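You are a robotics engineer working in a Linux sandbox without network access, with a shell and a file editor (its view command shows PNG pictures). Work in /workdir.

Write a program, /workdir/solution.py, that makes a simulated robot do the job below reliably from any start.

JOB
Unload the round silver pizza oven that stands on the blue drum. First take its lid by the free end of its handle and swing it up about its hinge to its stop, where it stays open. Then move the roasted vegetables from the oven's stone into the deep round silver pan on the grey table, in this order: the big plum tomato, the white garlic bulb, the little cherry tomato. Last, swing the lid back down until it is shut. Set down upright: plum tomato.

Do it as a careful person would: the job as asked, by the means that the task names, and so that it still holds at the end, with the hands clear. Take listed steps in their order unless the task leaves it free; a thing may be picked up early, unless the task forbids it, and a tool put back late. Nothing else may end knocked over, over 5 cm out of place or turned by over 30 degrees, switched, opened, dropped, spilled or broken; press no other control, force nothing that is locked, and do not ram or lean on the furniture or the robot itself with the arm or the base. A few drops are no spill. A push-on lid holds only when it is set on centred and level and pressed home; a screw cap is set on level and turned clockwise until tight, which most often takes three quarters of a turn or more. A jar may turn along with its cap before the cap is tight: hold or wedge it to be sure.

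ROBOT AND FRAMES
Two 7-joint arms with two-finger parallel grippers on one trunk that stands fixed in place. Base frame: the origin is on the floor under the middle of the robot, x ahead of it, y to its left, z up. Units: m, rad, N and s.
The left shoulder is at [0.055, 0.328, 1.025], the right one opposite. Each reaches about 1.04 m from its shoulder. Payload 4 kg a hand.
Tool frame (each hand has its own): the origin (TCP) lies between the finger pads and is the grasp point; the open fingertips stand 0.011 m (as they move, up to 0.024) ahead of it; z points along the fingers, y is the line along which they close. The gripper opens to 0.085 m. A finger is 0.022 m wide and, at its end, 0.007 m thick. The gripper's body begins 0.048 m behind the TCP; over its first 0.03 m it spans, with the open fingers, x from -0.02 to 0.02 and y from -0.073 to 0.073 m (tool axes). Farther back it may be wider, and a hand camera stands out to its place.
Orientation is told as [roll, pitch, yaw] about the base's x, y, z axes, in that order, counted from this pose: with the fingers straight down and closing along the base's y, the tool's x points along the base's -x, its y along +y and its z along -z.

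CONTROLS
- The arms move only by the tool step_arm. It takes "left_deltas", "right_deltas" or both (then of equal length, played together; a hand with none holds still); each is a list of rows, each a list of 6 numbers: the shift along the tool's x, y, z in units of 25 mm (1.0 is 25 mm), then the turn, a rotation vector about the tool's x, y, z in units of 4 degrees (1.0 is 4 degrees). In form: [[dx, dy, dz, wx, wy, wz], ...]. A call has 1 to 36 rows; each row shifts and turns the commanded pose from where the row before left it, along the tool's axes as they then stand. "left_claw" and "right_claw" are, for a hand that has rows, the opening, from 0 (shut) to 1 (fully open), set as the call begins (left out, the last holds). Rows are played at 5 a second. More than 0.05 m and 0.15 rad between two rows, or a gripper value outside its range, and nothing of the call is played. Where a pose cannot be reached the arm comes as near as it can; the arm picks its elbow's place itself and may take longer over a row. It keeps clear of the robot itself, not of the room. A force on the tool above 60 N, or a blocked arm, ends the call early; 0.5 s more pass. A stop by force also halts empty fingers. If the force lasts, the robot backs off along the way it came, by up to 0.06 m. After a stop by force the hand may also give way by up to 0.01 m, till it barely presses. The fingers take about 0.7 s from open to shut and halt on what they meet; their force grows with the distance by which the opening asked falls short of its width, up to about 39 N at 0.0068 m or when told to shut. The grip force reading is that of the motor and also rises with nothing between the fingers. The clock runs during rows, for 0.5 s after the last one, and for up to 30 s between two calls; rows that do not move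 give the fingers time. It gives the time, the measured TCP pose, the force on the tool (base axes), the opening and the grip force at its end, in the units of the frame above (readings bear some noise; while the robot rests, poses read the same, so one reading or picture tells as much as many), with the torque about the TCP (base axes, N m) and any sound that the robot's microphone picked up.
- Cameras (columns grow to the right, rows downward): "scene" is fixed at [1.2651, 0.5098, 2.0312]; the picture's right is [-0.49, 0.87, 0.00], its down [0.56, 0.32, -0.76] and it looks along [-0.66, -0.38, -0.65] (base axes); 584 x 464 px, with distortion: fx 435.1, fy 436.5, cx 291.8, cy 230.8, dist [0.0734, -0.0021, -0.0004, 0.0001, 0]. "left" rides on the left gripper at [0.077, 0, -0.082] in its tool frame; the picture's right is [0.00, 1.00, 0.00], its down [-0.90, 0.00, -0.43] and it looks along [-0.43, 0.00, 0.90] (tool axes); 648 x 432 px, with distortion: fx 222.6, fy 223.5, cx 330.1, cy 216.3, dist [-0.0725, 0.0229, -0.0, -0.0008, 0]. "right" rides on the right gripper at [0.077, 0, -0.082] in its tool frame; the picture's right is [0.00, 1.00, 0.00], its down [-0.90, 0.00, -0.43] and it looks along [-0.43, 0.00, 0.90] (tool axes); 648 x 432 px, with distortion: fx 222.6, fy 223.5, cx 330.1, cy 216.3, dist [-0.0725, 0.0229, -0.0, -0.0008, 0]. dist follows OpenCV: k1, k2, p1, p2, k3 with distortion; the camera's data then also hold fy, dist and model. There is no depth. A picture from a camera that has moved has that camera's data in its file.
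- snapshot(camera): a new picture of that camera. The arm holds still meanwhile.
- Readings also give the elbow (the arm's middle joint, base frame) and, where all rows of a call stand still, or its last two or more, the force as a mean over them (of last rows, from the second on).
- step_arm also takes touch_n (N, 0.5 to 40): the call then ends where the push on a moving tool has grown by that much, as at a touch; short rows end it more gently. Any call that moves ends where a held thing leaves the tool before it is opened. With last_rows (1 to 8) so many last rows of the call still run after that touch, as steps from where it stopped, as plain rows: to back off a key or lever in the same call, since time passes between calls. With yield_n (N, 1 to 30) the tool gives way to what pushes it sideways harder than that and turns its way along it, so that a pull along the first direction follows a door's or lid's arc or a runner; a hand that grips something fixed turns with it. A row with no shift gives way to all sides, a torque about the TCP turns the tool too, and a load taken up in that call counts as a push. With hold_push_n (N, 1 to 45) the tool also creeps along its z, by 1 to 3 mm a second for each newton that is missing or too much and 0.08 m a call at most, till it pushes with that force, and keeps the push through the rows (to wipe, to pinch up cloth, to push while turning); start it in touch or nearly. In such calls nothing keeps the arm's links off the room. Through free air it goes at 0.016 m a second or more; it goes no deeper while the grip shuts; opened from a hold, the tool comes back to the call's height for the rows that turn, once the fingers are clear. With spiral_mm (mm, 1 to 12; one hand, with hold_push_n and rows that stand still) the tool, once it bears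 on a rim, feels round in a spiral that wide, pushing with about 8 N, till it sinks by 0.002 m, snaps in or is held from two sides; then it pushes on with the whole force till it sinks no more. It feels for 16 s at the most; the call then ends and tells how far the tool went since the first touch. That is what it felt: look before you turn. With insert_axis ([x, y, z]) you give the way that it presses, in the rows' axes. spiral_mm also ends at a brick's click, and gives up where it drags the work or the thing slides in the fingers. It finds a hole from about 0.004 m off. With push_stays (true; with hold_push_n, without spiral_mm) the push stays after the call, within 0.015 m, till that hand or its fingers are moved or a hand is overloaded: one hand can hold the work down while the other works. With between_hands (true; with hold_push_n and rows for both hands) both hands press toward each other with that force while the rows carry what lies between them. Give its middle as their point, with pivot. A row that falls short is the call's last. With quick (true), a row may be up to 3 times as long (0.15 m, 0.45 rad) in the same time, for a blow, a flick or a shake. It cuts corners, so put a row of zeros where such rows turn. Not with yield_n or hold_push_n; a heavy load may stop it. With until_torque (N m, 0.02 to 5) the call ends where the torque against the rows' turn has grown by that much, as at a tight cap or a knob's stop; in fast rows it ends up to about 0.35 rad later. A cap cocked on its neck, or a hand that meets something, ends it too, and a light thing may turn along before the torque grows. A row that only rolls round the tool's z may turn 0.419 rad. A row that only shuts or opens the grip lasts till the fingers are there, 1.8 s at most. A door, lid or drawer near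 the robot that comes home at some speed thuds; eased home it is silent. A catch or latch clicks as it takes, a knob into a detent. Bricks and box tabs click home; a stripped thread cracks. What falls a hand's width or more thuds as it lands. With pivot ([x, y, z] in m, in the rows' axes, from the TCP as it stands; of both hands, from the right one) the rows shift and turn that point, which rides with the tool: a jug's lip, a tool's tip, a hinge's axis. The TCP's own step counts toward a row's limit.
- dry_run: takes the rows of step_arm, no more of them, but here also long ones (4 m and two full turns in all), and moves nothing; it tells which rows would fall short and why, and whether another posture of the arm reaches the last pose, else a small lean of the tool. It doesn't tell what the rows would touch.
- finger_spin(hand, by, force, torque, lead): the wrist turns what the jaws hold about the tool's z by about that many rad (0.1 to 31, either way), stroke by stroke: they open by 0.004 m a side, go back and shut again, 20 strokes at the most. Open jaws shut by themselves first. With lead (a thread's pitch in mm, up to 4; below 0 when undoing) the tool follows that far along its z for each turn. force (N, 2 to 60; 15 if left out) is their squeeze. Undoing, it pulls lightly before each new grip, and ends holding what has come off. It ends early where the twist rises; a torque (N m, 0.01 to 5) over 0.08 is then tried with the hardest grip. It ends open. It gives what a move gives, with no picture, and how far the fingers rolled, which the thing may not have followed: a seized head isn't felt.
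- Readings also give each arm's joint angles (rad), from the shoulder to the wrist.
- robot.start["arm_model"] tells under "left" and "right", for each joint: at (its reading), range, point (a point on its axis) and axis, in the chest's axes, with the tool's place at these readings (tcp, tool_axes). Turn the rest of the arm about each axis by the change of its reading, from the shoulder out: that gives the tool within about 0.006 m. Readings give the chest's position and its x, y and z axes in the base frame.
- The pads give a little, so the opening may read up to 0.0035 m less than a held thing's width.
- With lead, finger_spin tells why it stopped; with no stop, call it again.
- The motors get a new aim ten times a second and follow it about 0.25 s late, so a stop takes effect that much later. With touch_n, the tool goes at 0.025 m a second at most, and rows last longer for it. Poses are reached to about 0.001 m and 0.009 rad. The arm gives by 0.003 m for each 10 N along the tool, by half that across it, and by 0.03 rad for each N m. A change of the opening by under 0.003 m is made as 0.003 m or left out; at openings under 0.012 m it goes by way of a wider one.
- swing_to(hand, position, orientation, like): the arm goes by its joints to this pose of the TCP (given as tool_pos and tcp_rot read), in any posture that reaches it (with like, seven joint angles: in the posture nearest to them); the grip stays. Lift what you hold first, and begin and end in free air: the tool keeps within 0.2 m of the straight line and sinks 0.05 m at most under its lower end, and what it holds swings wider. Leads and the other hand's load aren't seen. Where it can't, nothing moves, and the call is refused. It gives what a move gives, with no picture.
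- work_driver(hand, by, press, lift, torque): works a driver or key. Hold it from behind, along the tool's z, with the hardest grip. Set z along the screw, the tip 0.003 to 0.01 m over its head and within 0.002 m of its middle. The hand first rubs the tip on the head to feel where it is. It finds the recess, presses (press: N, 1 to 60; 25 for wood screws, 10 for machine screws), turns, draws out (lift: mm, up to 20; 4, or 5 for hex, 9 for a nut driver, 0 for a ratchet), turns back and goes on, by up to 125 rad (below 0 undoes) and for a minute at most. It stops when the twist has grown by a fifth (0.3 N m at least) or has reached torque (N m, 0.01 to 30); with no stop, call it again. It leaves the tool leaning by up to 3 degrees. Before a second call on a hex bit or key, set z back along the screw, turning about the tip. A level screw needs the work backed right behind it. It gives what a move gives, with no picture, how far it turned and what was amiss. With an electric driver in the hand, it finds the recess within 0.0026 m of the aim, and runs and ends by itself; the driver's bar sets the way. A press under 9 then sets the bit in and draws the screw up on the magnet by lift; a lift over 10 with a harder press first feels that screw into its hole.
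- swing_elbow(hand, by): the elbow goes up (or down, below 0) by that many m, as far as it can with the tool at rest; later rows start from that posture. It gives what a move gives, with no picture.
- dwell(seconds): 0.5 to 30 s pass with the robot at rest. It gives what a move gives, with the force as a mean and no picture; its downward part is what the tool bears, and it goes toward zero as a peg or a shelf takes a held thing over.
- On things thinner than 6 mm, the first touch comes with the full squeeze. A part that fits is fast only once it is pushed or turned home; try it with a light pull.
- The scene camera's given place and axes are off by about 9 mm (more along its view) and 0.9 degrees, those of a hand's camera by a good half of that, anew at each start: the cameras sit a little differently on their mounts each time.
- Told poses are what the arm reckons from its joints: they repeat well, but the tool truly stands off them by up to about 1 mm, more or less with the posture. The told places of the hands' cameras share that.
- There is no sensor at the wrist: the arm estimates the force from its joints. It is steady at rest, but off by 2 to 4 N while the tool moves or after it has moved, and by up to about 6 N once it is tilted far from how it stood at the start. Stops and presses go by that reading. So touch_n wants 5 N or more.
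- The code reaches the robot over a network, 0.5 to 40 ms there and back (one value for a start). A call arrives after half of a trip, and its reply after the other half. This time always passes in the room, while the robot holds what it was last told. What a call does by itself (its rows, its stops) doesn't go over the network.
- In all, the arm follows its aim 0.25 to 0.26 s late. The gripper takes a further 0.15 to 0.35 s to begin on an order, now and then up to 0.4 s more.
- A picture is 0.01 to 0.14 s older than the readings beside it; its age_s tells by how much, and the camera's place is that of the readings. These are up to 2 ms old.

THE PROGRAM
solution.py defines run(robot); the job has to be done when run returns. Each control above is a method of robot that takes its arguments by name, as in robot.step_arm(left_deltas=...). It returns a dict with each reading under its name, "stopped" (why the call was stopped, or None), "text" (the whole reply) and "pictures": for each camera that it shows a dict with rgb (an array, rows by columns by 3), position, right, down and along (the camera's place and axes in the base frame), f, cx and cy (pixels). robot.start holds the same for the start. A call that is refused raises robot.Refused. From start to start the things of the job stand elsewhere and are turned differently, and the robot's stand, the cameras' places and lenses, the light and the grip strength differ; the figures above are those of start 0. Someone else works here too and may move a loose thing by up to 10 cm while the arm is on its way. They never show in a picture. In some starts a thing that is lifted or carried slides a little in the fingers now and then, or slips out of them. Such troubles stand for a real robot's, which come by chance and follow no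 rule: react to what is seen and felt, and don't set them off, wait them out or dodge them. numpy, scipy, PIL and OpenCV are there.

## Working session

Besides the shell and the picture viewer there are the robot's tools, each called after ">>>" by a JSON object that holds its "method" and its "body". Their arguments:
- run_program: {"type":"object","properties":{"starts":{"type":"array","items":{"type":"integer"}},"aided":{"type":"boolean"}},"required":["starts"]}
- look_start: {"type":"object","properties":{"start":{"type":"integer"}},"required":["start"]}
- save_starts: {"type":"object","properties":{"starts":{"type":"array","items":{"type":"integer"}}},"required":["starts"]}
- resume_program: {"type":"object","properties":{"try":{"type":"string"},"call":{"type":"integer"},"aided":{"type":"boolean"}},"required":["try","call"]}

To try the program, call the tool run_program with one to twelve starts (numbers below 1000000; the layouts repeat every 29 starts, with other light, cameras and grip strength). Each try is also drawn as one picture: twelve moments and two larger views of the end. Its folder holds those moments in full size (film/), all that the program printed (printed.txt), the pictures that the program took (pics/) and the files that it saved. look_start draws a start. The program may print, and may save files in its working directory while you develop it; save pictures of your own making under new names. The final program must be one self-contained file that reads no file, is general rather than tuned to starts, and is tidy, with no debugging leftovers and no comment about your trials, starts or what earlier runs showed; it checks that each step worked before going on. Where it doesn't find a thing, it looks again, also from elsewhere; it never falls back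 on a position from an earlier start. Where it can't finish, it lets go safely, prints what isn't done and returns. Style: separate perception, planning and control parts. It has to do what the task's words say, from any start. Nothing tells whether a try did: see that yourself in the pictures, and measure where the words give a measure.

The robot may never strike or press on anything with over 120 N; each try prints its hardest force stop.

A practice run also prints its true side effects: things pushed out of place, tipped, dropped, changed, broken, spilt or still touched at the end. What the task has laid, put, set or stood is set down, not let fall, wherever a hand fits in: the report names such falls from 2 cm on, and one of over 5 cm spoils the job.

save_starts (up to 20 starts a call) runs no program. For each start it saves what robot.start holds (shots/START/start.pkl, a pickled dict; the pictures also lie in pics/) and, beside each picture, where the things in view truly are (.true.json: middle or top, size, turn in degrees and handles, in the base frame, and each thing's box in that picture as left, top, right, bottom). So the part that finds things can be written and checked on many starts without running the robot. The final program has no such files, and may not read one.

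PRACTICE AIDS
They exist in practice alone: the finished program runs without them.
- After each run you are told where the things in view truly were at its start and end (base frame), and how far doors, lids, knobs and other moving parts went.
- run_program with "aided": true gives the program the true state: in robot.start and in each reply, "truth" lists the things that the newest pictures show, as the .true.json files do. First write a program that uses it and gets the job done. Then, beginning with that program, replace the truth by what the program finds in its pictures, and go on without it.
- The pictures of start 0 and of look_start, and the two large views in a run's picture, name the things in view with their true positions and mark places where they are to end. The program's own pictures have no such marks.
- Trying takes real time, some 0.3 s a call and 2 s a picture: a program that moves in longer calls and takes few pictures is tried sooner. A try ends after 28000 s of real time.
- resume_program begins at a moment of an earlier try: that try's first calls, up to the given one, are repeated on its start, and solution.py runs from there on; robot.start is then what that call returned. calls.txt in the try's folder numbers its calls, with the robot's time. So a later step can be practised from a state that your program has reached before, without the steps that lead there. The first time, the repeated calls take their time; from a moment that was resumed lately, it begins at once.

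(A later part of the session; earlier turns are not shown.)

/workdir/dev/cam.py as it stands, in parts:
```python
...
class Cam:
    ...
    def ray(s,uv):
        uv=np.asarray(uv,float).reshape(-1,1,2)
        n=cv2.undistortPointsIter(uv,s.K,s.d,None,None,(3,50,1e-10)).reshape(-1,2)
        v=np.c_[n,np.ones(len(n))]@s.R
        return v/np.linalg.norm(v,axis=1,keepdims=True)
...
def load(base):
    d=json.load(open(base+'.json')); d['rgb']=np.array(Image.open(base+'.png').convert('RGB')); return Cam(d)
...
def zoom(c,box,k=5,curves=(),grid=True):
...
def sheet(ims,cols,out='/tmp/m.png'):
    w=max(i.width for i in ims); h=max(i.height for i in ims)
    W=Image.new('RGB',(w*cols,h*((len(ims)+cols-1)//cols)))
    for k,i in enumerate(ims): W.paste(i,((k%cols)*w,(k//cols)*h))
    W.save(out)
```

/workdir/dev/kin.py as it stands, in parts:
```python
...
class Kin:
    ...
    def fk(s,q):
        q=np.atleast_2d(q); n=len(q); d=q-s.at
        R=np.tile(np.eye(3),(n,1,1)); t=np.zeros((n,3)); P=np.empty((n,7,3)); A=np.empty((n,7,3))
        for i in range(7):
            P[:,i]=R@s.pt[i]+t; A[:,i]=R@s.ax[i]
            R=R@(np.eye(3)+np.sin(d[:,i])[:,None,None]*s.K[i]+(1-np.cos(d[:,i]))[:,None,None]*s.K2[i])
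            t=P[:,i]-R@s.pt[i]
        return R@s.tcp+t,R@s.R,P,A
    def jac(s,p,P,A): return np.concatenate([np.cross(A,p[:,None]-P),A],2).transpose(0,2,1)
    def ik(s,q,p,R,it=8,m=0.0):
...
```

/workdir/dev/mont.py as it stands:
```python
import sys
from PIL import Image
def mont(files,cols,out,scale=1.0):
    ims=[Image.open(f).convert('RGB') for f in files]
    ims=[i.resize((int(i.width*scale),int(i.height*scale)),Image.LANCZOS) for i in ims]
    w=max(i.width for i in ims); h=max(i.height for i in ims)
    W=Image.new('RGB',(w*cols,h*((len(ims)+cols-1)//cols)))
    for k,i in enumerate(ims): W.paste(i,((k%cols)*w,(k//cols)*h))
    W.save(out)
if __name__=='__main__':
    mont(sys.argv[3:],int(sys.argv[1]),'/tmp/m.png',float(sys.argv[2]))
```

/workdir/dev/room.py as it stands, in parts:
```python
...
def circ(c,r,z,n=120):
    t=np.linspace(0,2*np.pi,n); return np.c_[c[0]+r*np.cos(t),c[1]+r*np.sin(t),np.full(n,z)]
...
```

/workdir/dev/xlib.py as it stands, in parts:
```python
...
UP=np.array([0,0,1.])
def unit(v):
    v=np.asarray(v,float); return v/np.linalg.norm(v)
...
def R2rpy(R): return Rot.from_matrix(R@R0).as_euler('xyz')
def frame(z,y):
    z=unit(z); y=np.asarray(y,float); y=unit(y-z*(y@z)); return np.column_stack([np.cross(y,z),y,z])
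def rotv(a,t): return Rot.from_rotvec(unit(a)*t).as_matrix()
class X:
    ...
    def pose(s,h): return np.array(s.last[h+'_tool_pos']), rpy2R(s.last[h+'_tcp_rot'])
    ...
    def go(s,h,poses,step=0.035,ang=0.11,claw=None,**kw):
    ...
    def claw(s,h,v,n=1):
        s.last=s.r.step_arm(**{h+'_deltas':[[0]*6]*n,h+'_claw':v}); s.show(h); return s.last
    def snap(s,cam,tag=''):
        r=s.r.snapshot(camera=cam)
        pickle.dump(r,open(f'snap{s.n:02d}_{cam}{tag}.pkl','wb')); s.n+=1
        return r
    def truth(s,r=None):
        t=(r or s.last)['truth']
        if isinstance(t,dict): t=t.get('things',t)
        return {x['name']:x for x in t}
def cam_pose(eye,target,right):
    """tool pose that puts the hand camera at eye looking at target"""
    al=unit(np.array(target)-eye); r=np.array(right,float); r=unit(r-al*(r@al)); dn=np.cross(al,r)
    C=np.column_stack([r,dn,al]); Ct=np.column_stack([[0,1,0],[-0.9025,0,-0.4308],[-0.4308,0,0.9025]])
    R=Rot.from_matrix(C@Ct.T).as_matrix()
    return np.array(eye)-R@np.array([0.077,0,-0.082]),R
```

View /tmp/m.png

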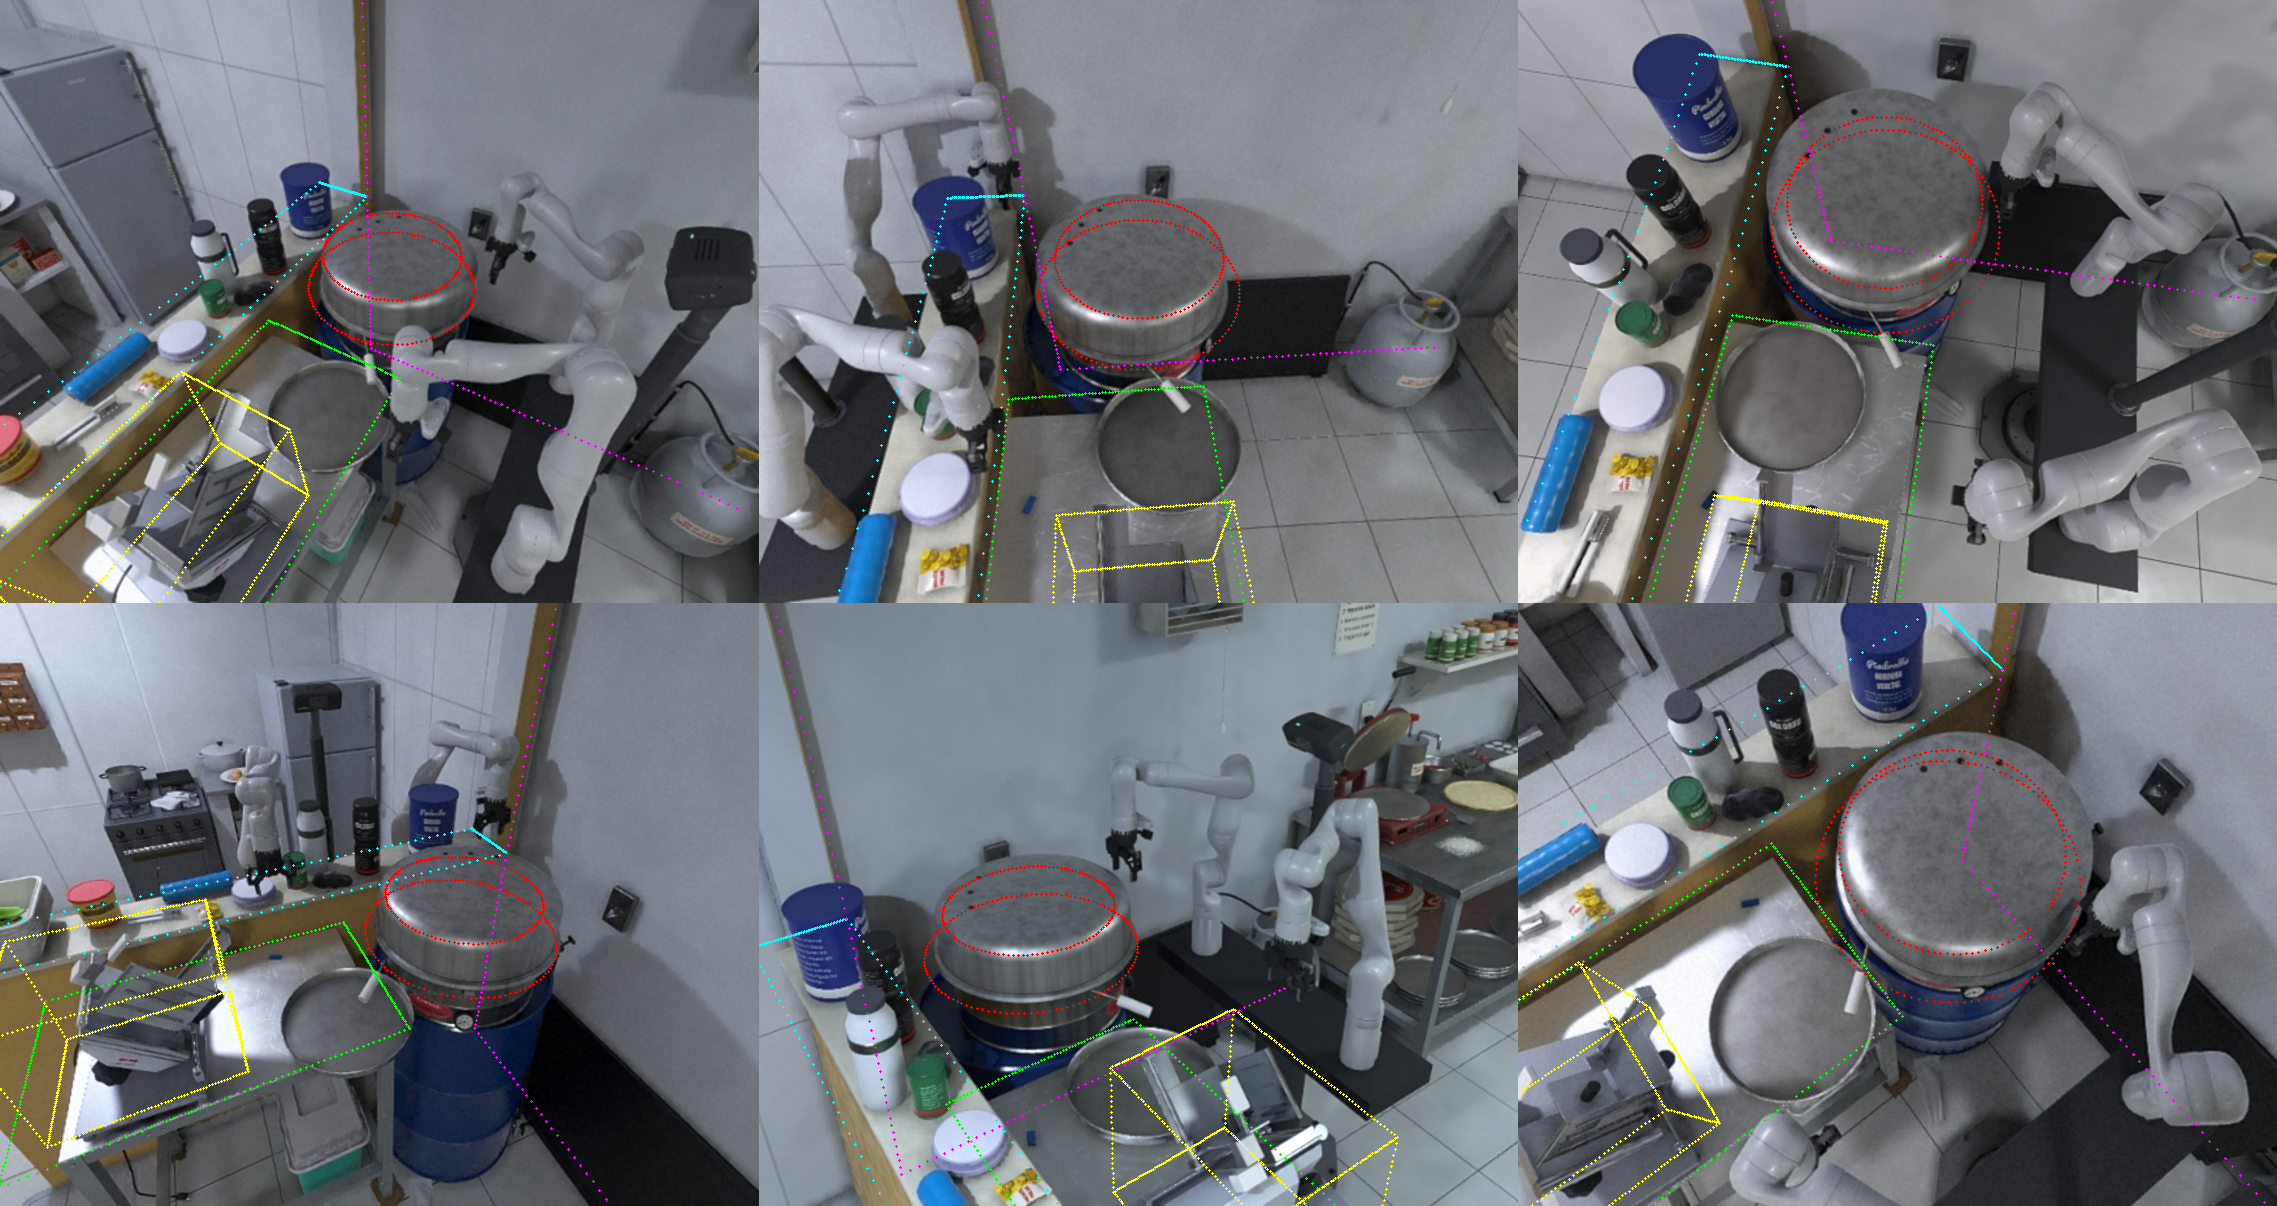

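```bash
cd /workdir; cat > dev/plan0.py <<'E'
HAND=np.array([[0,0,-.11,.046],[0,.042,-.062,.032],[0,-.042,-.062,.032],[0,.055,-.028,.018],[0,-.055,-.028,.018],[0,.048,0,.013],[0,-.048,0,.013],
  [.082,0,-.098,.028],[.066,.025,-.152,.03],[.066,-.025,-.152,.03],[-.04,0,-.10,.03],[0,0,-.16,.044],[0,0,-.21,.044],[0,0,-.26,.055]])
def spheres(K,q):
    p,R,P,A=K.fk(q)
    t=np.array([.25,.5,.75,1.])[None,:,None]
    up=P[:,1,None]+t*(P[:,3]-P[:,1])[:,None]; t=np.array([.2,.4,.6,.8,1.])[None,:,None]; fo=P[:,3,None]+t*(P[:,5]-P[:,3])[:,None]
    C=np.concatenate([up,fo,p[:,None]+HAND[:,:3]@R.transpose(0,2,1)],1)
    return C,np.r_[.06,.05,.06,.07,.06,.055,.045,.05,.06,HAND[:,3]]
def sbox(X,lo,hi):
    d=np.maximum(np.array(lo)-X,X-np.array(hi)); return np.linalg.norm(np.maximum(d,0),axis=-1)+np.minimum(d.max(-1),0)
def scyl(X,c,r,z0,z1):
    d=np.stack([np.hypot(X[...,0]-c[0],X[...,1]-c[1])-r,np.maximum(z0-X[...,2],X[...,2]-z1)],-1); return np.linalg.norm(np.maximum(d,0),axis=-1)+np.minimum(d.max(-1),0)
def sseg(X,a,b):
    a=np.array(a);d=np.array(b)-a; t=np.clip((X-a)@d/(d@d),0,1); return np.linalg.norm(X-a-t[...,None]*d,axis=-1)
class World:
    def __init__(s,lid):
        c=np.array(lid['centre']); pv=np.array(lid['pivot']); f=c-pv; yaw=np.arctan2(f[1],f[0])-np.radians(126.21)
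        s.Rr=rotv(UP,yaw); s.t=np.array([c[0],c[1],0]); s.f=unit([f[0],f[1],0]); s.a=np.cross(s.f,UP); s.pv=pv
        s.c=s.t-0.02*s.f; s.other=None
    def lidR(s,th): return rotv(s.a,th)
    def lidpt(s,f,a,z,th): return s.pv+s.lidR(th)@(f*s.f+a*s.a+(z-s.pv[2])*UP)
    def sdf(s,P,th,handle=True):
        X=(P-s.t)@s.Rr
        D=[sbox(X,(-.17,.26,0),(.37,1.15,.94)),sbox(X,(.35,-.45,0),(.62,1.6,1.09)),sbox(X,(-.11,.66,.9),(.19,1.08,1.24)),X[...,1]+.44,
           scyl(X,(.47,-.156),.095,1,1.29),scyl(X,(.437,.121),.05,1,1.315),scyl(X,(.514,.277),.06,1,1.305),scyl(X,(.453,.377),.04,1,1.16),scyl(P,s.c,.27,0,1.06),scyl(P,s.c,.32,0,.89)]
        th=np.asarray(th,float).reshape(-1,1); d=P-s.pv; f=d@s.f; z=d[...,2]
        F=f*np.cos(th)+z*np.sin(th); Z=z*np.cos(th)-f*np.sin(th)+s.pv[2]; A=d@s.a
        rz=np.stack([np.hypot(F-.26,A),Z],-1)
        D+=[sseg(rz,(.275,1.06),(.255,1.17))-.005,sseg(rz,(.255,1.17),(.22,1.205)),sseg(rz,(.22,1.205),(0,1.21))]
        if handle: D.append(sseg(np.stack([F,A,Z],-1),(.5,.13,1.055),(.63,.13,1.025))-.013)
        D+=[sbox(P,(-.12,-.44,0),(.15,.44,.88)),scyl(P,(0,0),.04,0,1.5),sbox(P,(-.1,-.1,1.46),(.09,.1,1.62))]
        return np.min(D,0)
    def clear(s,K,q,th,handle=True):
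        C,r=spheres(K,q); c=(s.sdf(C,th,handle)-r).min(1)
        c=np.minimum(c,(sseg(C[:,6:],K.pt[0],K.pt[1])-r[6:]-.05).min(1))
        if s.other is not None:
            O,ro=s.other; c=np.minimum(c,(np.linalg.norm(C[:,:,None]-O,axis=-1)-r[:,None]-ro).min((1,2)))
        return c
def lim(K,q): return np.minimum(q-K.lo,K.hi-q).min(-1)
def postures(K,p,R,n,rng):
    q,e=K.ik(rng.uniform(K.lo+.3,K.hi-.3,(n,7)),p,R,30,0.15); return q[e<1e-3]
def route(K,ok,a,b,rng):
    def free(u,v): return ok(np.linspace(u,v,max(2,int(np.abs(u-v).max()/.05)+2))).all()
    if free(a,b): return [a,b]
    T=[([a],[-1]),([b],[-1])]
    for it in range(3000):
        N,Pa=T[it%2]; M,Pb=T[1-it%2]
        g=rng.uniform(K.lo+.1,K.hi-.1) if it%4>1 else np.clip(a+(b-a)*rng.random()+rng.normal(0,.6,7),K.lo+.1,K.hi-.1)
        i=np.linalg.norm(np.array(N)-g,axis=1).argmin(); d=g-N[i]; g=N[i]+d*min(1,rng.uniform(.2,1)/np.linalg.norm(d))
        if not free(N[i],g): continue
        N.append(g); Pa.append(i); j=np.linalg.norm(np.array(M)-g,axis=1).argmin()
        if free(M[j],g):
            def br(N,P,i):
                o=[]
                while i>=0: o.append(N[i]); i=P[i]
                return o
            path=br(N,Pa,len(N)-1)[::-1]+br(M,Pb,j)
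            if it%2: path=path[::-1]
            out=[path[0]]; i=0
            while i<len(path)-1:
                j=next(j for j in range(len(path)-1,i,-1) if j==i+1 or free(path[i],path[j])); out.append(path[j]); i=j
            return out
def swing(x,K,h,path):
    for u,v in zip(path,path[1:]):
        n=int(np.abs(u-v).max()/1.0)+1
        for q in np.linspace(u,v,n+1)[1:]:
            p,R,_,_=K.fk(q); x.last=x.r.swing_to(hand=h,position=p[0].tolist(),orientation=R2rpy(R[0]).tolist(),like=q.tolist())
            print('  swing',np.round(np.array(x.last[h+'_joint angles'])-q,2),x.last['time'],x.last['stopped'])
E
cat > dev/e3.py <<'E'
def gripR(W,th,roll,pitch,flip):
    u=W.lidR(th)@unit(W.f*np.cos(.227)-UP*np.sin(.227)); y=rotv(u,roll)@W.a
    z=rotv(y,pitch)@(-u); return frame(z,y*flip)
def run(robot):
    x=X(robot); rng=np.random.default_rng(0); h='left'; o='right'
    W=World(x.truth()['pizza oven lid']); K=Kin(robot.start,h); Ko=Kin(robot.start,o)
    C,r=spheres(Ko,Ko.at); W.other=(C[0],r)
    TH=np.radians(np.linspace(0,58,21)); best=None
    for flip in (1,-1):
      for p0 in np.radians([-10,0,10]):
        p1=p0-np.radians(58)
        P=[(W.lidpt(.612,.130,1.028,t),gripR(W,t,0,p0+(p1-p0)*t/TH[-1],flip)) for t in TH]
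        pre=(P[0][0]-.08*P[0][1][:,2],P[0][1])
        q=postures(K,*pre,100,rng); q0=q.copy(); sc=np.minimum(W.clear(K,q,0),lim(K,q)*.2)
        for t,(p,R) in zip(TH,P):
            q,e=K.ik(q,p,R,4); sc=np.minimum(sc,np.minimum(W.clear(K,q,t,False),lim(K,q)*.2)); sc[e>1e-3]=-1
        i=sc.argmax(); print(flip,p0,sc[i],q0[i],q[i])
        if best is None or sc[i]>best[0]: best=sc[i],q0[i],P,pre
    _,q0,P,pre=best
    def goq(q,th): swing(x,K,h,route(K,lambda Q:W.clear(K,Q,th)>.015,np.array(x.last[h+'_joint angles']),q,rng))
    goq(q0,0); x.snap(h)
    x.go(h,[P[0]],step=.02); x.claw(h,0); x.snap(h)
    for k in range(1,21): x.go(h,[P[k]]); print('   lid',x.truth().get('pizza oven lid',{}).get('now'))
    x.snap(h); x.snap('scene'); x.claw(h,1); p,R=x.pose(h); x.go(h,[(p-.1*R[:,2],R)]); x.snap(h); r=x.snap('scene')
    tgt=W.c+[0,0,1.03]+.05*W.f
    for eye in [W.c+.45*W.f+[0,0,1.35],W.c+.3*W.f+[0,0,1.3]-.15*W.a,W.c+.2*W.f+[0,0,1.3],W.c+.3*W.f+.15*W.a+[0,0,1.25],W.c+.45*W.f+[0,0,1.15]]:
        Q=[]
        for ang in np.arange(0,6.28,.52):
            al=unit(tgt-eye); pr=cam_pose(eye,tgt,rotv(al,ang)@unit(np.cross(al,UP))); Q+=list(postures(K,*pr,30,rng))
        Q=np.array(Q)
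        if len(Q): Q=Q[W.clear(K,Q,TH[-1])>.03]
        if not len(Q): print('no view'); continue
        goq(Q[np.abs(Q-x.last[h+'_joint angles']).max(1).argmin()],TH[-1]); r=x.snap(h)
    for t in r['truth']: print(t)
E
cat dev/xlib.py dev/kin.py dev/plan0.py dev/e3.py > solution.py
```

```text
(no output)
```

>>> {"method": "run_program", "body": {"starts": [0], "aided": true}}

```text
start 0: the program ran to its end; ended at 53 s after 45 calls; force stops 0; side effects: none; picture: runs/005_start0/film.png
truly, at the start (base frame, m): pizza oven lid middle [0.665, -0.239, 1.183], turned to -0.0 degrees (shut 0.0, open 58.0); deep pizza pan middle [0.672, 0.21, 0.92], turned -145.0 degrees; oven thermometer needle middle [0.453, -0.126, 0.928], turned to 13.0 degrees (shut 0.0, open 250.0); slicer carriage middle [0.684, 0.514, 1.09], slid to 0.0 (shut 0.0, open 0.13); oven gas knob middle [0.582, -0.611, 0.949], turned to -0.0 degrees (shut 0.0, open 180.0); slicer gauge plate middle [0.63, 0.633, 1.069], slid to 0.0 (shut 0.0, open 0.008); slicer food pusher middle [0.714, 0.583, 1.102], slid to -0.0 (shut 0.0, open 0.15); crumpled paper towel middle [0.665, -0.518, 0.872], its own corners [[0.614, -0.485, 0.869], [0.607, -0.536, 0.869], [0.715, -0.552, 0.869], [0.723, -0.501, 0.868]], 99% lying open; slicer thickness knob middle [0.615, 0.693, 1.011], turned to 0.0 degrees (shut 0.0, open 180.0)
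truly, at the end (base frame, m): pizza oven lid middle [0.798, -0.417, 1.366], turned to 57.8 degrees (shut 0.0, open 58.0); plum tomato middle [0.743, -0.101, 1.068]; deep pizza pan middle [0.672, 0.21, 0.92], turned -145.0 degrees; garlic bulb middle [0.713, -0.242, 1.07], turned 54.0 degrees; cherry tomato middle [0.608, -0.328, 1.058], turned 132.0 degrees; oven igniter key middle [0.463, -0.138, 1.026], slid to -0.0 (shut 0.0, open 0.003); oven thermometer needle middle [0.453, -0.126, 0.928], turned to 13.0 degrees (shut 0.0, open 250.0); oven gas knob middle [0.582, -0.611, 0.949], turned to -0.0 degrees (shut 0.0, open 180.0); crumpled paper towel middle [0.665, -0.518, 0.872], its own corners [[0.614, -0.485, 0.869], [0.607, -0.536, 0.869], [0.715, -0.552, 0.869], [0.723, -0.501, 0.868]], 99% lying open
truly, parts that move: pizza oven lid turns from 0 (shut) to 58 (open) degrees: -0 at the start, -0 to 58 on the way, 57.8 at the end; oven thermometer needle turns from 0 (shut) to 250 (open) degrees: 13 at the start, 13 to 13 on the way, 13 at the end; slicer carriage slides from 0 (shut) to 130 (open) mm: 0 at the start, 0 to 0 on the way, 0 at the end; oven gas knob turns from 0 (shut) to 180 (open) degrees: -0 at the start, -0 to -0 on the way, -0 at the end; slicer gauge plate slides from 0 (shut) to 8 (open) mm: 0 at the start, 0 to 0 on the way, 0 at the end; slicer food pusher slides from 0 (shut) to 150 (open) mm: -0 at the start, -0 to -0 on the way, -0 at the end; slicer thickness knob turns from 0 (shut) to 180 (open) degrees: 0 at the start, 0 to 0 on the way, 0 at the end; oven igniter key slides from 0 (shut) to 3 (open) mm: -0 at the start, -0 to -0 on the way, -0 at the end
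]
   lid 58.0
left t 34.0 p [ 0.7148 -0.0885  1.5755]  F [-3.2, 3.6, -0.9] T [0.5, -0.11, -0.07] gap 0.0852 0.2 q [0.222, 0.757, -1.405, 0.225, 0.574, 0.773, 0.436] stop None pics []
left t 35.4 p [ 0.6565 -0.0077  1.5687] err [ 0.0002 -0.      0.0004] 0.002 F [-3.8, 2.5, -0.8] T [0.39, -0.04, 0.11] gap 0.0852 0.1 q [-0.325, 0.649, -1.621, 0.815, 0.473, 0.56, 0.29] stop None pics []
  swing [-0.14 -0.16  0.2   0.   -0.35 -0.17  0.26] 38.9 None
  swing [ 0.01 -0.01  0.03 -0.   -0.03 -0.01  0.01] 41.8 None
  swing [ 0.    0.   -0.   -0.01  0.    0.01 -0.  ] 44.8 None
  swing [-0.01  0.   -0.02  0.    0.01 -0.01 -0.  ] 48.2 None
  swing [-0.01  0.01 -0.02  0.    0.03 -0.01 -0.02] 50.6 None
  swing [-0.    0.02 -0.02  0.    0.07 -0.01 -0.06] 52.7 None
{'name': 'pizza oven lid', 'centre': [0.798, -0.417, 1.366], 'handles': [[0.727, -0.102, 1.549]], 'moves': 'turns', 'axis': [0.8, 0.6, 0.0], 'pivot': [0.829, -0.463, 1.073], 'now': 57.8, 'shut_open': [0.0, 58.0]}
{'name': 'plum tomato', 'centre': [0.743, -0.101, 1.068], 'corners': [[0.765, -0.093, 1.07], [0.738, -0.078, 1.073], [0.721, -0.109, 1.07], [0.748, -0.124, 1.073]], 'top_z': 1.096}
{'name': 'deep pizza pan', 'centre': [0.672, 0.21, 0.92], 'size': [0.36, 0.351, 0.031], 'yaw': -145.0, 'tilt': 0, 'foot_top_z': [0.905, 0.936]}
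{'name': 'garlic bulb', 'centre': [0.713, -0.242, 1.07], 'size': [0.056, 0.056, 0.051], 'yaw': 54.0, 'tilt': 0, 'foot_top_z': [1.044, 1.095]}
{'name': 'cherry tomato', 'centre': [0.608, -0.328, 1.058], 'size': [0.03, 0.03, 0.027], 'yaw': 132.0, 'tilt': 0, 'foot_top_z': [1.044, 1.071]}
{'name': 'oven igniter key', 'centre': [0.463, -0.138, 1.026], 'handles': [[0.459, -0.137, 1.026]], 'moves': 'slides', 'axis': [0.88, -0.47, 0.0], 'now': -0.0, 'shut_open': [0.0, 0.003]}
{'name': 'oven thermometer needle', 'centre': [0.453, -0.126, 0.928], 'moves': 'turns', 'axis': [0.83, -0.46, -0.31], 'pivot': [0.466, -0.135, 0.924], 'now': 13.0, 'shut_open': [0.0, 250.0]}
{'name': 'oven gas knob', 'centre': [0.582, -0.611, 0.949], 'handles': [[0.581, -0.612, 0.95]], 'moves': 'turns', 'axis': [-0.31, -0.67, 0.67], 'pivot': [0.595, -0.582, 0.92], 'now': -0.0, 'shut_open': [0.0, 180.0]}
{'name': 'crumpled paper towel', 'centre': [0.665, -0.518, 0.872], 'corners': [[0.723, -0.501, 0.868], [0.614, -0.485, 0.869], [0.607, -0.536, 0.869], [0.715, -0.552, 0.869]], 'top_z': 0.878, 'own_corners': [[0.614, -0.485, 0.869], [0.607, -0.536, 0.869], [0.715, -0.552, 0.869], [0.723, -0.501, 0.868]], 'lies_open': 0.99}
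```

```bash
cd /workdir; grep -v '^{' runs/005_start0/printed.txt | grep -v '^ *lid' | sed 's/ q \[.*//' | cut -c1-170 | sed -n 7,40p; grep '^ *lid' runs/005_start0/printed.txt | tr -d '\n'; ls runs/005_start0/pics/*.png | tr '\n' ' '; python3 dev/mont.py 3 1 $(ls runs/005_start0/pics/*.png | tail -n +4 | sed -n '1,3p;6,11p')
```

```text
1 0.17453292519943295 -0.02702657500549119 [-1.0980883   1.39770245 -1.28001079  2.33202064 -2.15455896  0.4718747
  0.61808999] [ 0.26930416  0.77071779 -1.40457507  0.16449205 -2.53073448 -0.80989067
  0.44529993]
-1 -0.17453292519943295 -0.018714639026989804 [-0.3647893   1.21343271 -0.17432543  2.20801197  1.33700534 -1.89204
  0.3298517 ] [ 0.16269959  0.59790599 -0.52031008  0.79890752  1.37881731 -0.41858398
 -1.2139482 ]
-1 0.0 -0.007402159128925039 [-0.92432082  1.33029943 -0.88650269  2.289049    1.33824547 -0.98539273
  0.41414981] [ 0.04264826  0.88610106 -1.82308913  0.60961004  1.08158365  0.46225949
  0.1782602 ]
-1 0.17453292519943295 0.01281074360139714 [-1.10312699  1.41844927 -1.29777557  2.33007178  0.96189883 -0.44919095
  0.65035553] [ 0.26854893  0.76946552 -1.37577284  0.16389738  0.57808451  0.808773
  0.45055817]
  swing [ 0.06 -0.03  0.1   0.   -0.05 -0.01  0.05] 4.4 None
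  swing [ 0.   -0.    0.   -0.   -0.01  0.    0.01] 7.8 None
  swing [ 0.    0.01 -0.    0.    0.08  0.01 -0.08] 10.6 None
  swing [ 0.01 -0.01  0.01  0.    0.   -0.01 -0.01] 13.2 None
left t 14.6 p [0.5726 0.1073 1.0289] err [ 0.0002 -0.0003  0.0009] 0.004 F [-4.3, 3.3, 0.0] T [0.43, -0.18, -0.12] gap 0.0852 0.1
left t 16.1 p [0.5705 0.1069 1.0288]  F [-7.5, 1.3, 0.0] T [0.37, 0.05, 0.3] gap 0.0268 38.9
left t 16.8 p [0.5697 0.1077 1.0526] err [-0.0018 -0.0011 -0.0064] 0.023 F [-10.0, 1.4, -10.4] T [0.36, 0.18, -0.04] gap 0.0268 38.7
left t 17.7 p [0.5696 0.1079 1.0895] err [-0.0019 -0.0008 -0.0006] 0.003 F [-9.7, -2.1, -11.5] T [0.33, 0.17, 0.2] gap 0.0268 38.3
left t 18.4 p [0.5706 0.1064 1.1211] err [-0.0019 -0.001   0.    ] 0.004 F [-11.4, -2.2, -10.4] T [0.42, 0.19, 0.16] gap 0.0268 38.4
left t 19.1 p [0.5726 0.104  1.1516] err [-0.0018 -0.0008 -0.0004] 0.008 F [-13.9, -5.4, -12.1] T [0.35, 0.28, 0.54] gap 0.0268 38.0
left t 19.8 p [0.5755 0.0997 1.1827] err [-0.0017 -0.0013  0.    ] 0.002 F [-14.6, -5.8, -9.2] T [0.86, 0.31, 0.52] gap 0.0268 38.5
left t 20.5 p [0.5796 0.095  1.2131] err [-0.0014 -0.0009  0.    ] 0.003 F [-13.6, -5.0, -11.3] T [0.43, 0.15, -0.26] gap 0.0268 38.4
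left t 21.2 p [0.5837 0.0892 1.2399] err [-0.0019 -0.0003 -0.0032] 0.013 F [-16.4, -7.3, -10.6] T [0.82, 0.18, 0.34] gap 0.0268 38.5
left t 22.4 p [0.586  0.0861 1.2525] err [-0.0051  0.0041 -0.0202] 0.048 F [-9.5, 4.7, -5.9] T [0.29, -0.04, 0.63] gap 0.0268 38.5
left t 23.4 p [0.5963 0.0722 1.3006] err [-0.0012 -0.001  -0.0012] 0.020 F [-10.0, 3.5, -8.7] T [0.6, 0.1, 0.38] gap 0.0268 38.8
left t 24.1 p [0.6044 0.0617 1.3303] err [-0.0004 -0.0016 -0.    ] 0.008 F [-8.0, 0.6, -11.2] T [0.37, -0.13, 0.11] gap 0.0268 38.4
left t 24.8 p [0.6126 0.0505 1.3575] err [-0.0003 -0.0017 -0.0007] 0.007 F [-7.3, -2.9, -10.3] T [0.6, -0.1, 0.31] gap 0.0268 38.6
left t 25.5 p [0.6217 0.0387 1.3838] err [-0.0001 -0.0013 -0.0015] 0.002 F [-4.4, -5.4, -11.9] T [0.61, 0.31, 0.38] gap 0.0268 38.7
left t 26.2 p [0.631  0.0258 1.409 ] err [-0.0006 -0.0009 -0.0026] 0.009 F [-3.4, -4.8, -14.9] T [0.62, 0.01, 0.38] gap 0.0268 38.8
left t 26.9 p [0.6416 0.0118 1.4341] err [-0.0005 -0.0006 -0.003 ] 0.009 F [-2.6, -7.6, -13.7] T [0.74, 0.27, 0.54] gap 0.0268 38.7
left t 27.6 p [ 0.6524 -0.0023  1.4568] err [-0.0009  0.0007 -0.0048] 0.020 F [-4.2, -7.7, -13.9] T [0.6, 0.14, 0.76] gap 0.0268 38.7
left t 28.5 p [ 0.6642 -0.0181  1.4793] err [-0.0011  0.0013 -0.0059] 0.023 F [-3.8, -5.2, -12.5] T [0.81, -0.02, 0.5] gap 0.0268 38.9
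   lid 2.3   lid 5.8   lid 8.9   lid 11.8   lid 14.9   lid 17.8   lid 20.4   lid 21.6   lid 26.6   lid 29.7   lid 32.7   lid 35.6   lid 38.4   lid 41.4   lid 44.1   lid 47.0   lid 49.9   lid 53.6   lid 56.6   lid 58.0runs/005_start0/pics/000_left.png runs/005_start0/pics/000_right.png runs/005_start0/pics/000_scene.png runs/005_start0/pics/007_left.png runs/005_start0/pics/010_left.png runs/005_start0/pics/034_left.png runs/005_start0/pics/035_scene.png runs/005_start0/pics/038_left.png runs/005_start0/pics/039_scene.png runs/005_start0/pics/041_left.png runs/005_start0/pics/044_left.png runs/005_start0/pics/046_left.png runs/005_start0/pics/049_left.png runs/005_start0/pics/052_left.png 
```

View /tmp/m.png

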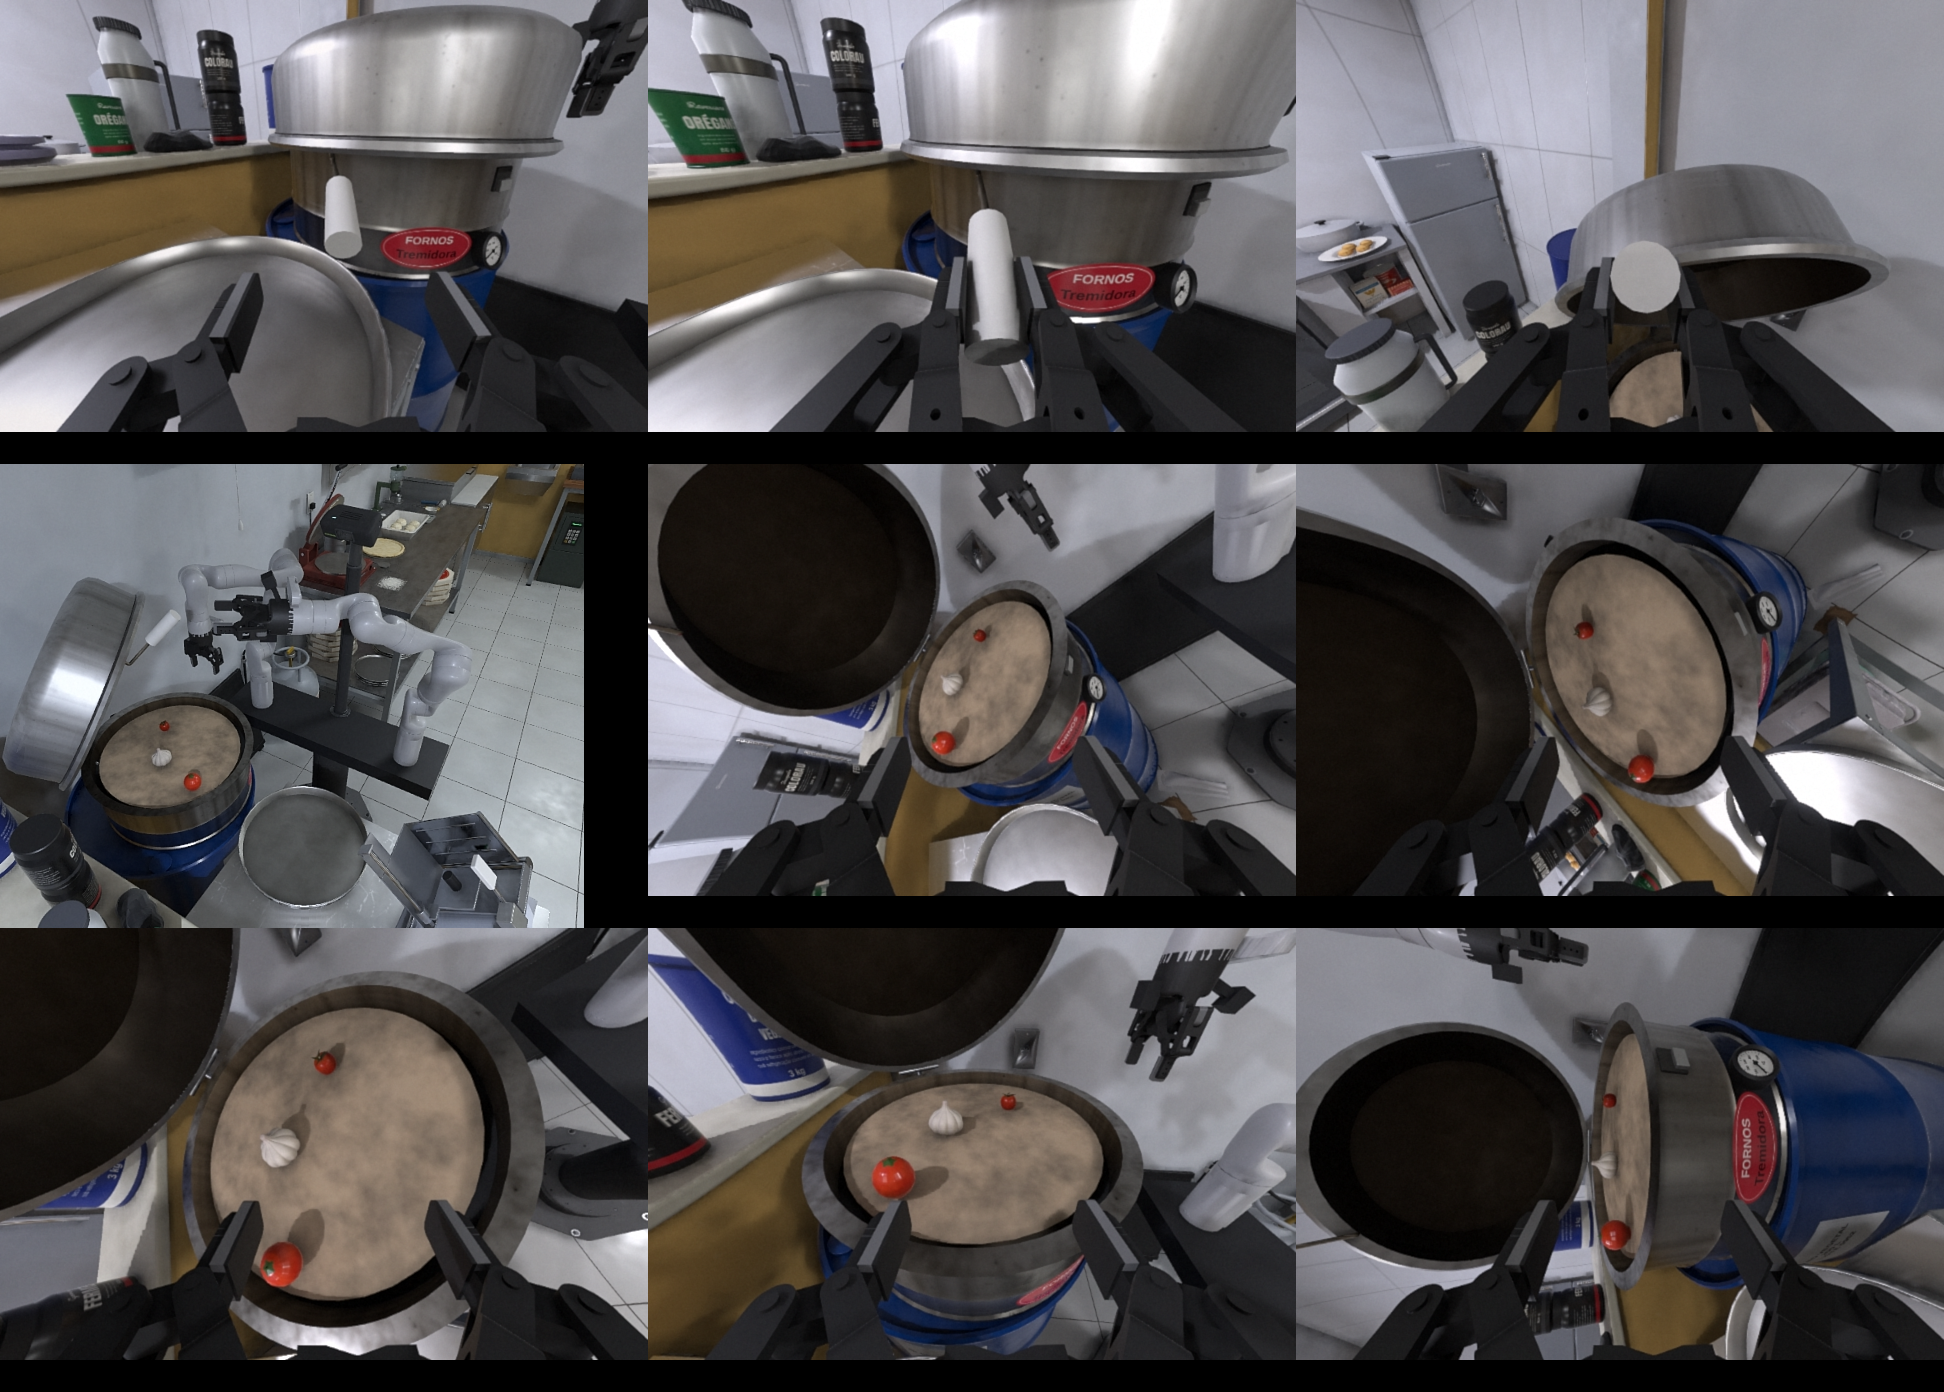

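```bash
cd /workdir; cat > dev/ba.py <<'E'
import sys,glob; sys.path.insert(0,'/workdir/dev')
from cam import *
from scipy.optimize import least_squares
from scipy.spatial.transform import Rotation as Rot
import copy
def corr(c,m):
    """m: shift (camera axes, m), turn (camera axes)"""
    o=copy.copy(c); o.p=c.p+m[:3]@c.R; o.R=Rot.from_rotvec(m[3:6]).as_matrix().T@c.R; return o
def ba(cams,verbose=True):
    sift=cv2.SIFT_create(contrastThreshold=0.015); F=[]
    for c in cams:
        g=cv2.resize(cv2.cvtColor(c.rgb,cv2.COLOR_RGB2GRAY),None,fx=2,fy=2,interpolation=cv2.INTER_CUBIC)
        k,d=sift.detectAndCompute(g,None); F.append(((np.array([a.pt for a in k])-0.25+.5)/2-.5,d))
    M=[]
    for i in range(len(cams)):
        for j in range(i):
            if np.linalg.norm(cams[i].p-cams[j].p)<0.03: continue
            m=[a for a,b in cv2.BFMatcher().knnMatch(F[i][1],F[j][1],k=2) if a.distance<.75*b.distance]
            if not m: continue
            u=F[i][0][[a.queryIdx for a in m]]; v=F[j][0][[a.trainIdx for a in m]]; ok=np.linalg.norm(u-v,axis=1)>3
            if ok.sum()>3: M.append((i,j,cams[i].ray(u[ok])@cams[i].R.T,cams[j].ray(v[ok])@cams[j].R.T))
    def res(m):
        C=[corr(c,m) for c in cams]; o=[]
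        for i,j,u,v in M:
            a=u@C[i].R; b=v@C[j].R; t=C[j].p-C[i].p; t/=np.linalg.norm(t)
            o.append(222*np.cross(a,b)@t/np.sqrt((np.cross(a,t)**2).sum(1)+(np.cross(b,t)**2).sum(1)))
        return np.concatenate(o)
    m=np.zeros(6)
    for s in (3,1,.4):
        r=least_squares(res,m,loss='cauchy',f_scale=s,x_scale=.005); m=r.x
    e=res(m); cov=np.linalg.inv(r.jac.T@r.jac)*.3**2
    if verbose: print('n',len(e),'inl',(abs(e)<1).sum(),'med',np.median(abs(e[abs(e)<1.5])).round(2),'mm',np.round(m[:3]*1e3,2),'deg',np.round(np.degrees(m[3:]),2),'sd',np.round(np.sqrt(np.diag(cov))*[1e3,1e3,1e3,57,57,57],2))
    return m
if __name__=='__main__':
    fs=[f[:-4] for d in sys.argv[2:] for f in sorted(glob.glob(d+f'/pics/*_{sys.argv[1]}.png'))]
    print(ba([load(f) for f in fs]).tolist())
E
python3 dev/ba.py left runs/005_start0; python3 dev/ba.py left runs/005_start0 runs/003_start0; python3 - <<'E'
import pickle,glob
print({(v['f'],v['cx'],v['cy'],tuple(v['dist']),v['rgb'].shape) for p in glob.glob('/workdir/shots/*/start.pkl') for k,v in pickle.load(open(p,'rb'))['pictures'].items() if k!='scene'})
E
```

```text
n 2886 inl 762 med 0.13 mm [-6.1  -4.78  3.56] deg [ 0.11 -0.27  0.25] sd [0.33 0.17 0.25 0.02 0.03 0.02]
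[-0.006103015501709184, -0.00477568835752118, 0.0035601931695989665, 0.0018898783035787355, -0.00463991387288234, 0.004444955606660157]
n 7508 inl 1608 med 0.15 mm [-6.24 -5.03  3.76] deg [ 0.09 -0.3   0.23] sd [0.1  0.09 0.12 0.01 0.01 0.01]
[-0.006243100993657787, -0.005033997347996001, 0.0037587323076225094, 0.0015082049183852725, -0.005167028444908754, 0.00403941135083178]
{(222.6, 330.1, 216.3, (np.float64(-0.0725), np.float64(0.0229), np.float64(-0.0), np.float64(-0.0008), np.float64(0.0)), (432, 648, 3))}
```

```bash
cd /workdir; cat > dev/g0.py <<'E'
import sys; sys.path.insert(0,'/workdir/dev')
from room import *; from ba import corr
from xlib import rotv,unit,UP
m0=np.array([-0.006243, -0.005034, 0.003759, 0.001508, -0.005167, 0.004039])
def L(r,n): return corr(load(f'/workdir/runs/{r:03d}_start0/pics/{n:03d}_left'),m0)
pv=np.array([0.829,-0.463,1.073])
E
cat > /tmp/a.py <<'E'
from g0 import *
c=(0.676,-0.254)
V=np.array([[0.743, -0.101, 1.068],[0.713, -0.242, 1.07],[0.608, -0.328, 1.058]])
M=[(circ(c,.195,1.044),'lime'),(circ(c,.25,1.07),'red'),(circ(c,.225,1.07),'yellow'),(V,'cyan')]
sheet([zoom(L(5,46),(150,20,580,432),2.2,M),zoom(L(5,49),(130,100,520,370),2.4,M)],2)
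E
PYTHONPATH=dev python3 /tmp/a.py
```

```text
Traceback (most recent call last):
  File "/tmp/a.py", line 1, in <module>
    from g0 import *
  File "/workdir/dev/g0.py", line 2, in <module>
    from room import *; from ba import corr
    ^^^^^^^^^^^^^^^^^^
  File "/workdir/dev/room.py", line 2, in <module>
    from cam import *
  File "/workdir/dev/cam.py", line 1, in <module>
    import numpy as np, json, cv2
ModuleNotFoundError: No module named 'cv2'
```

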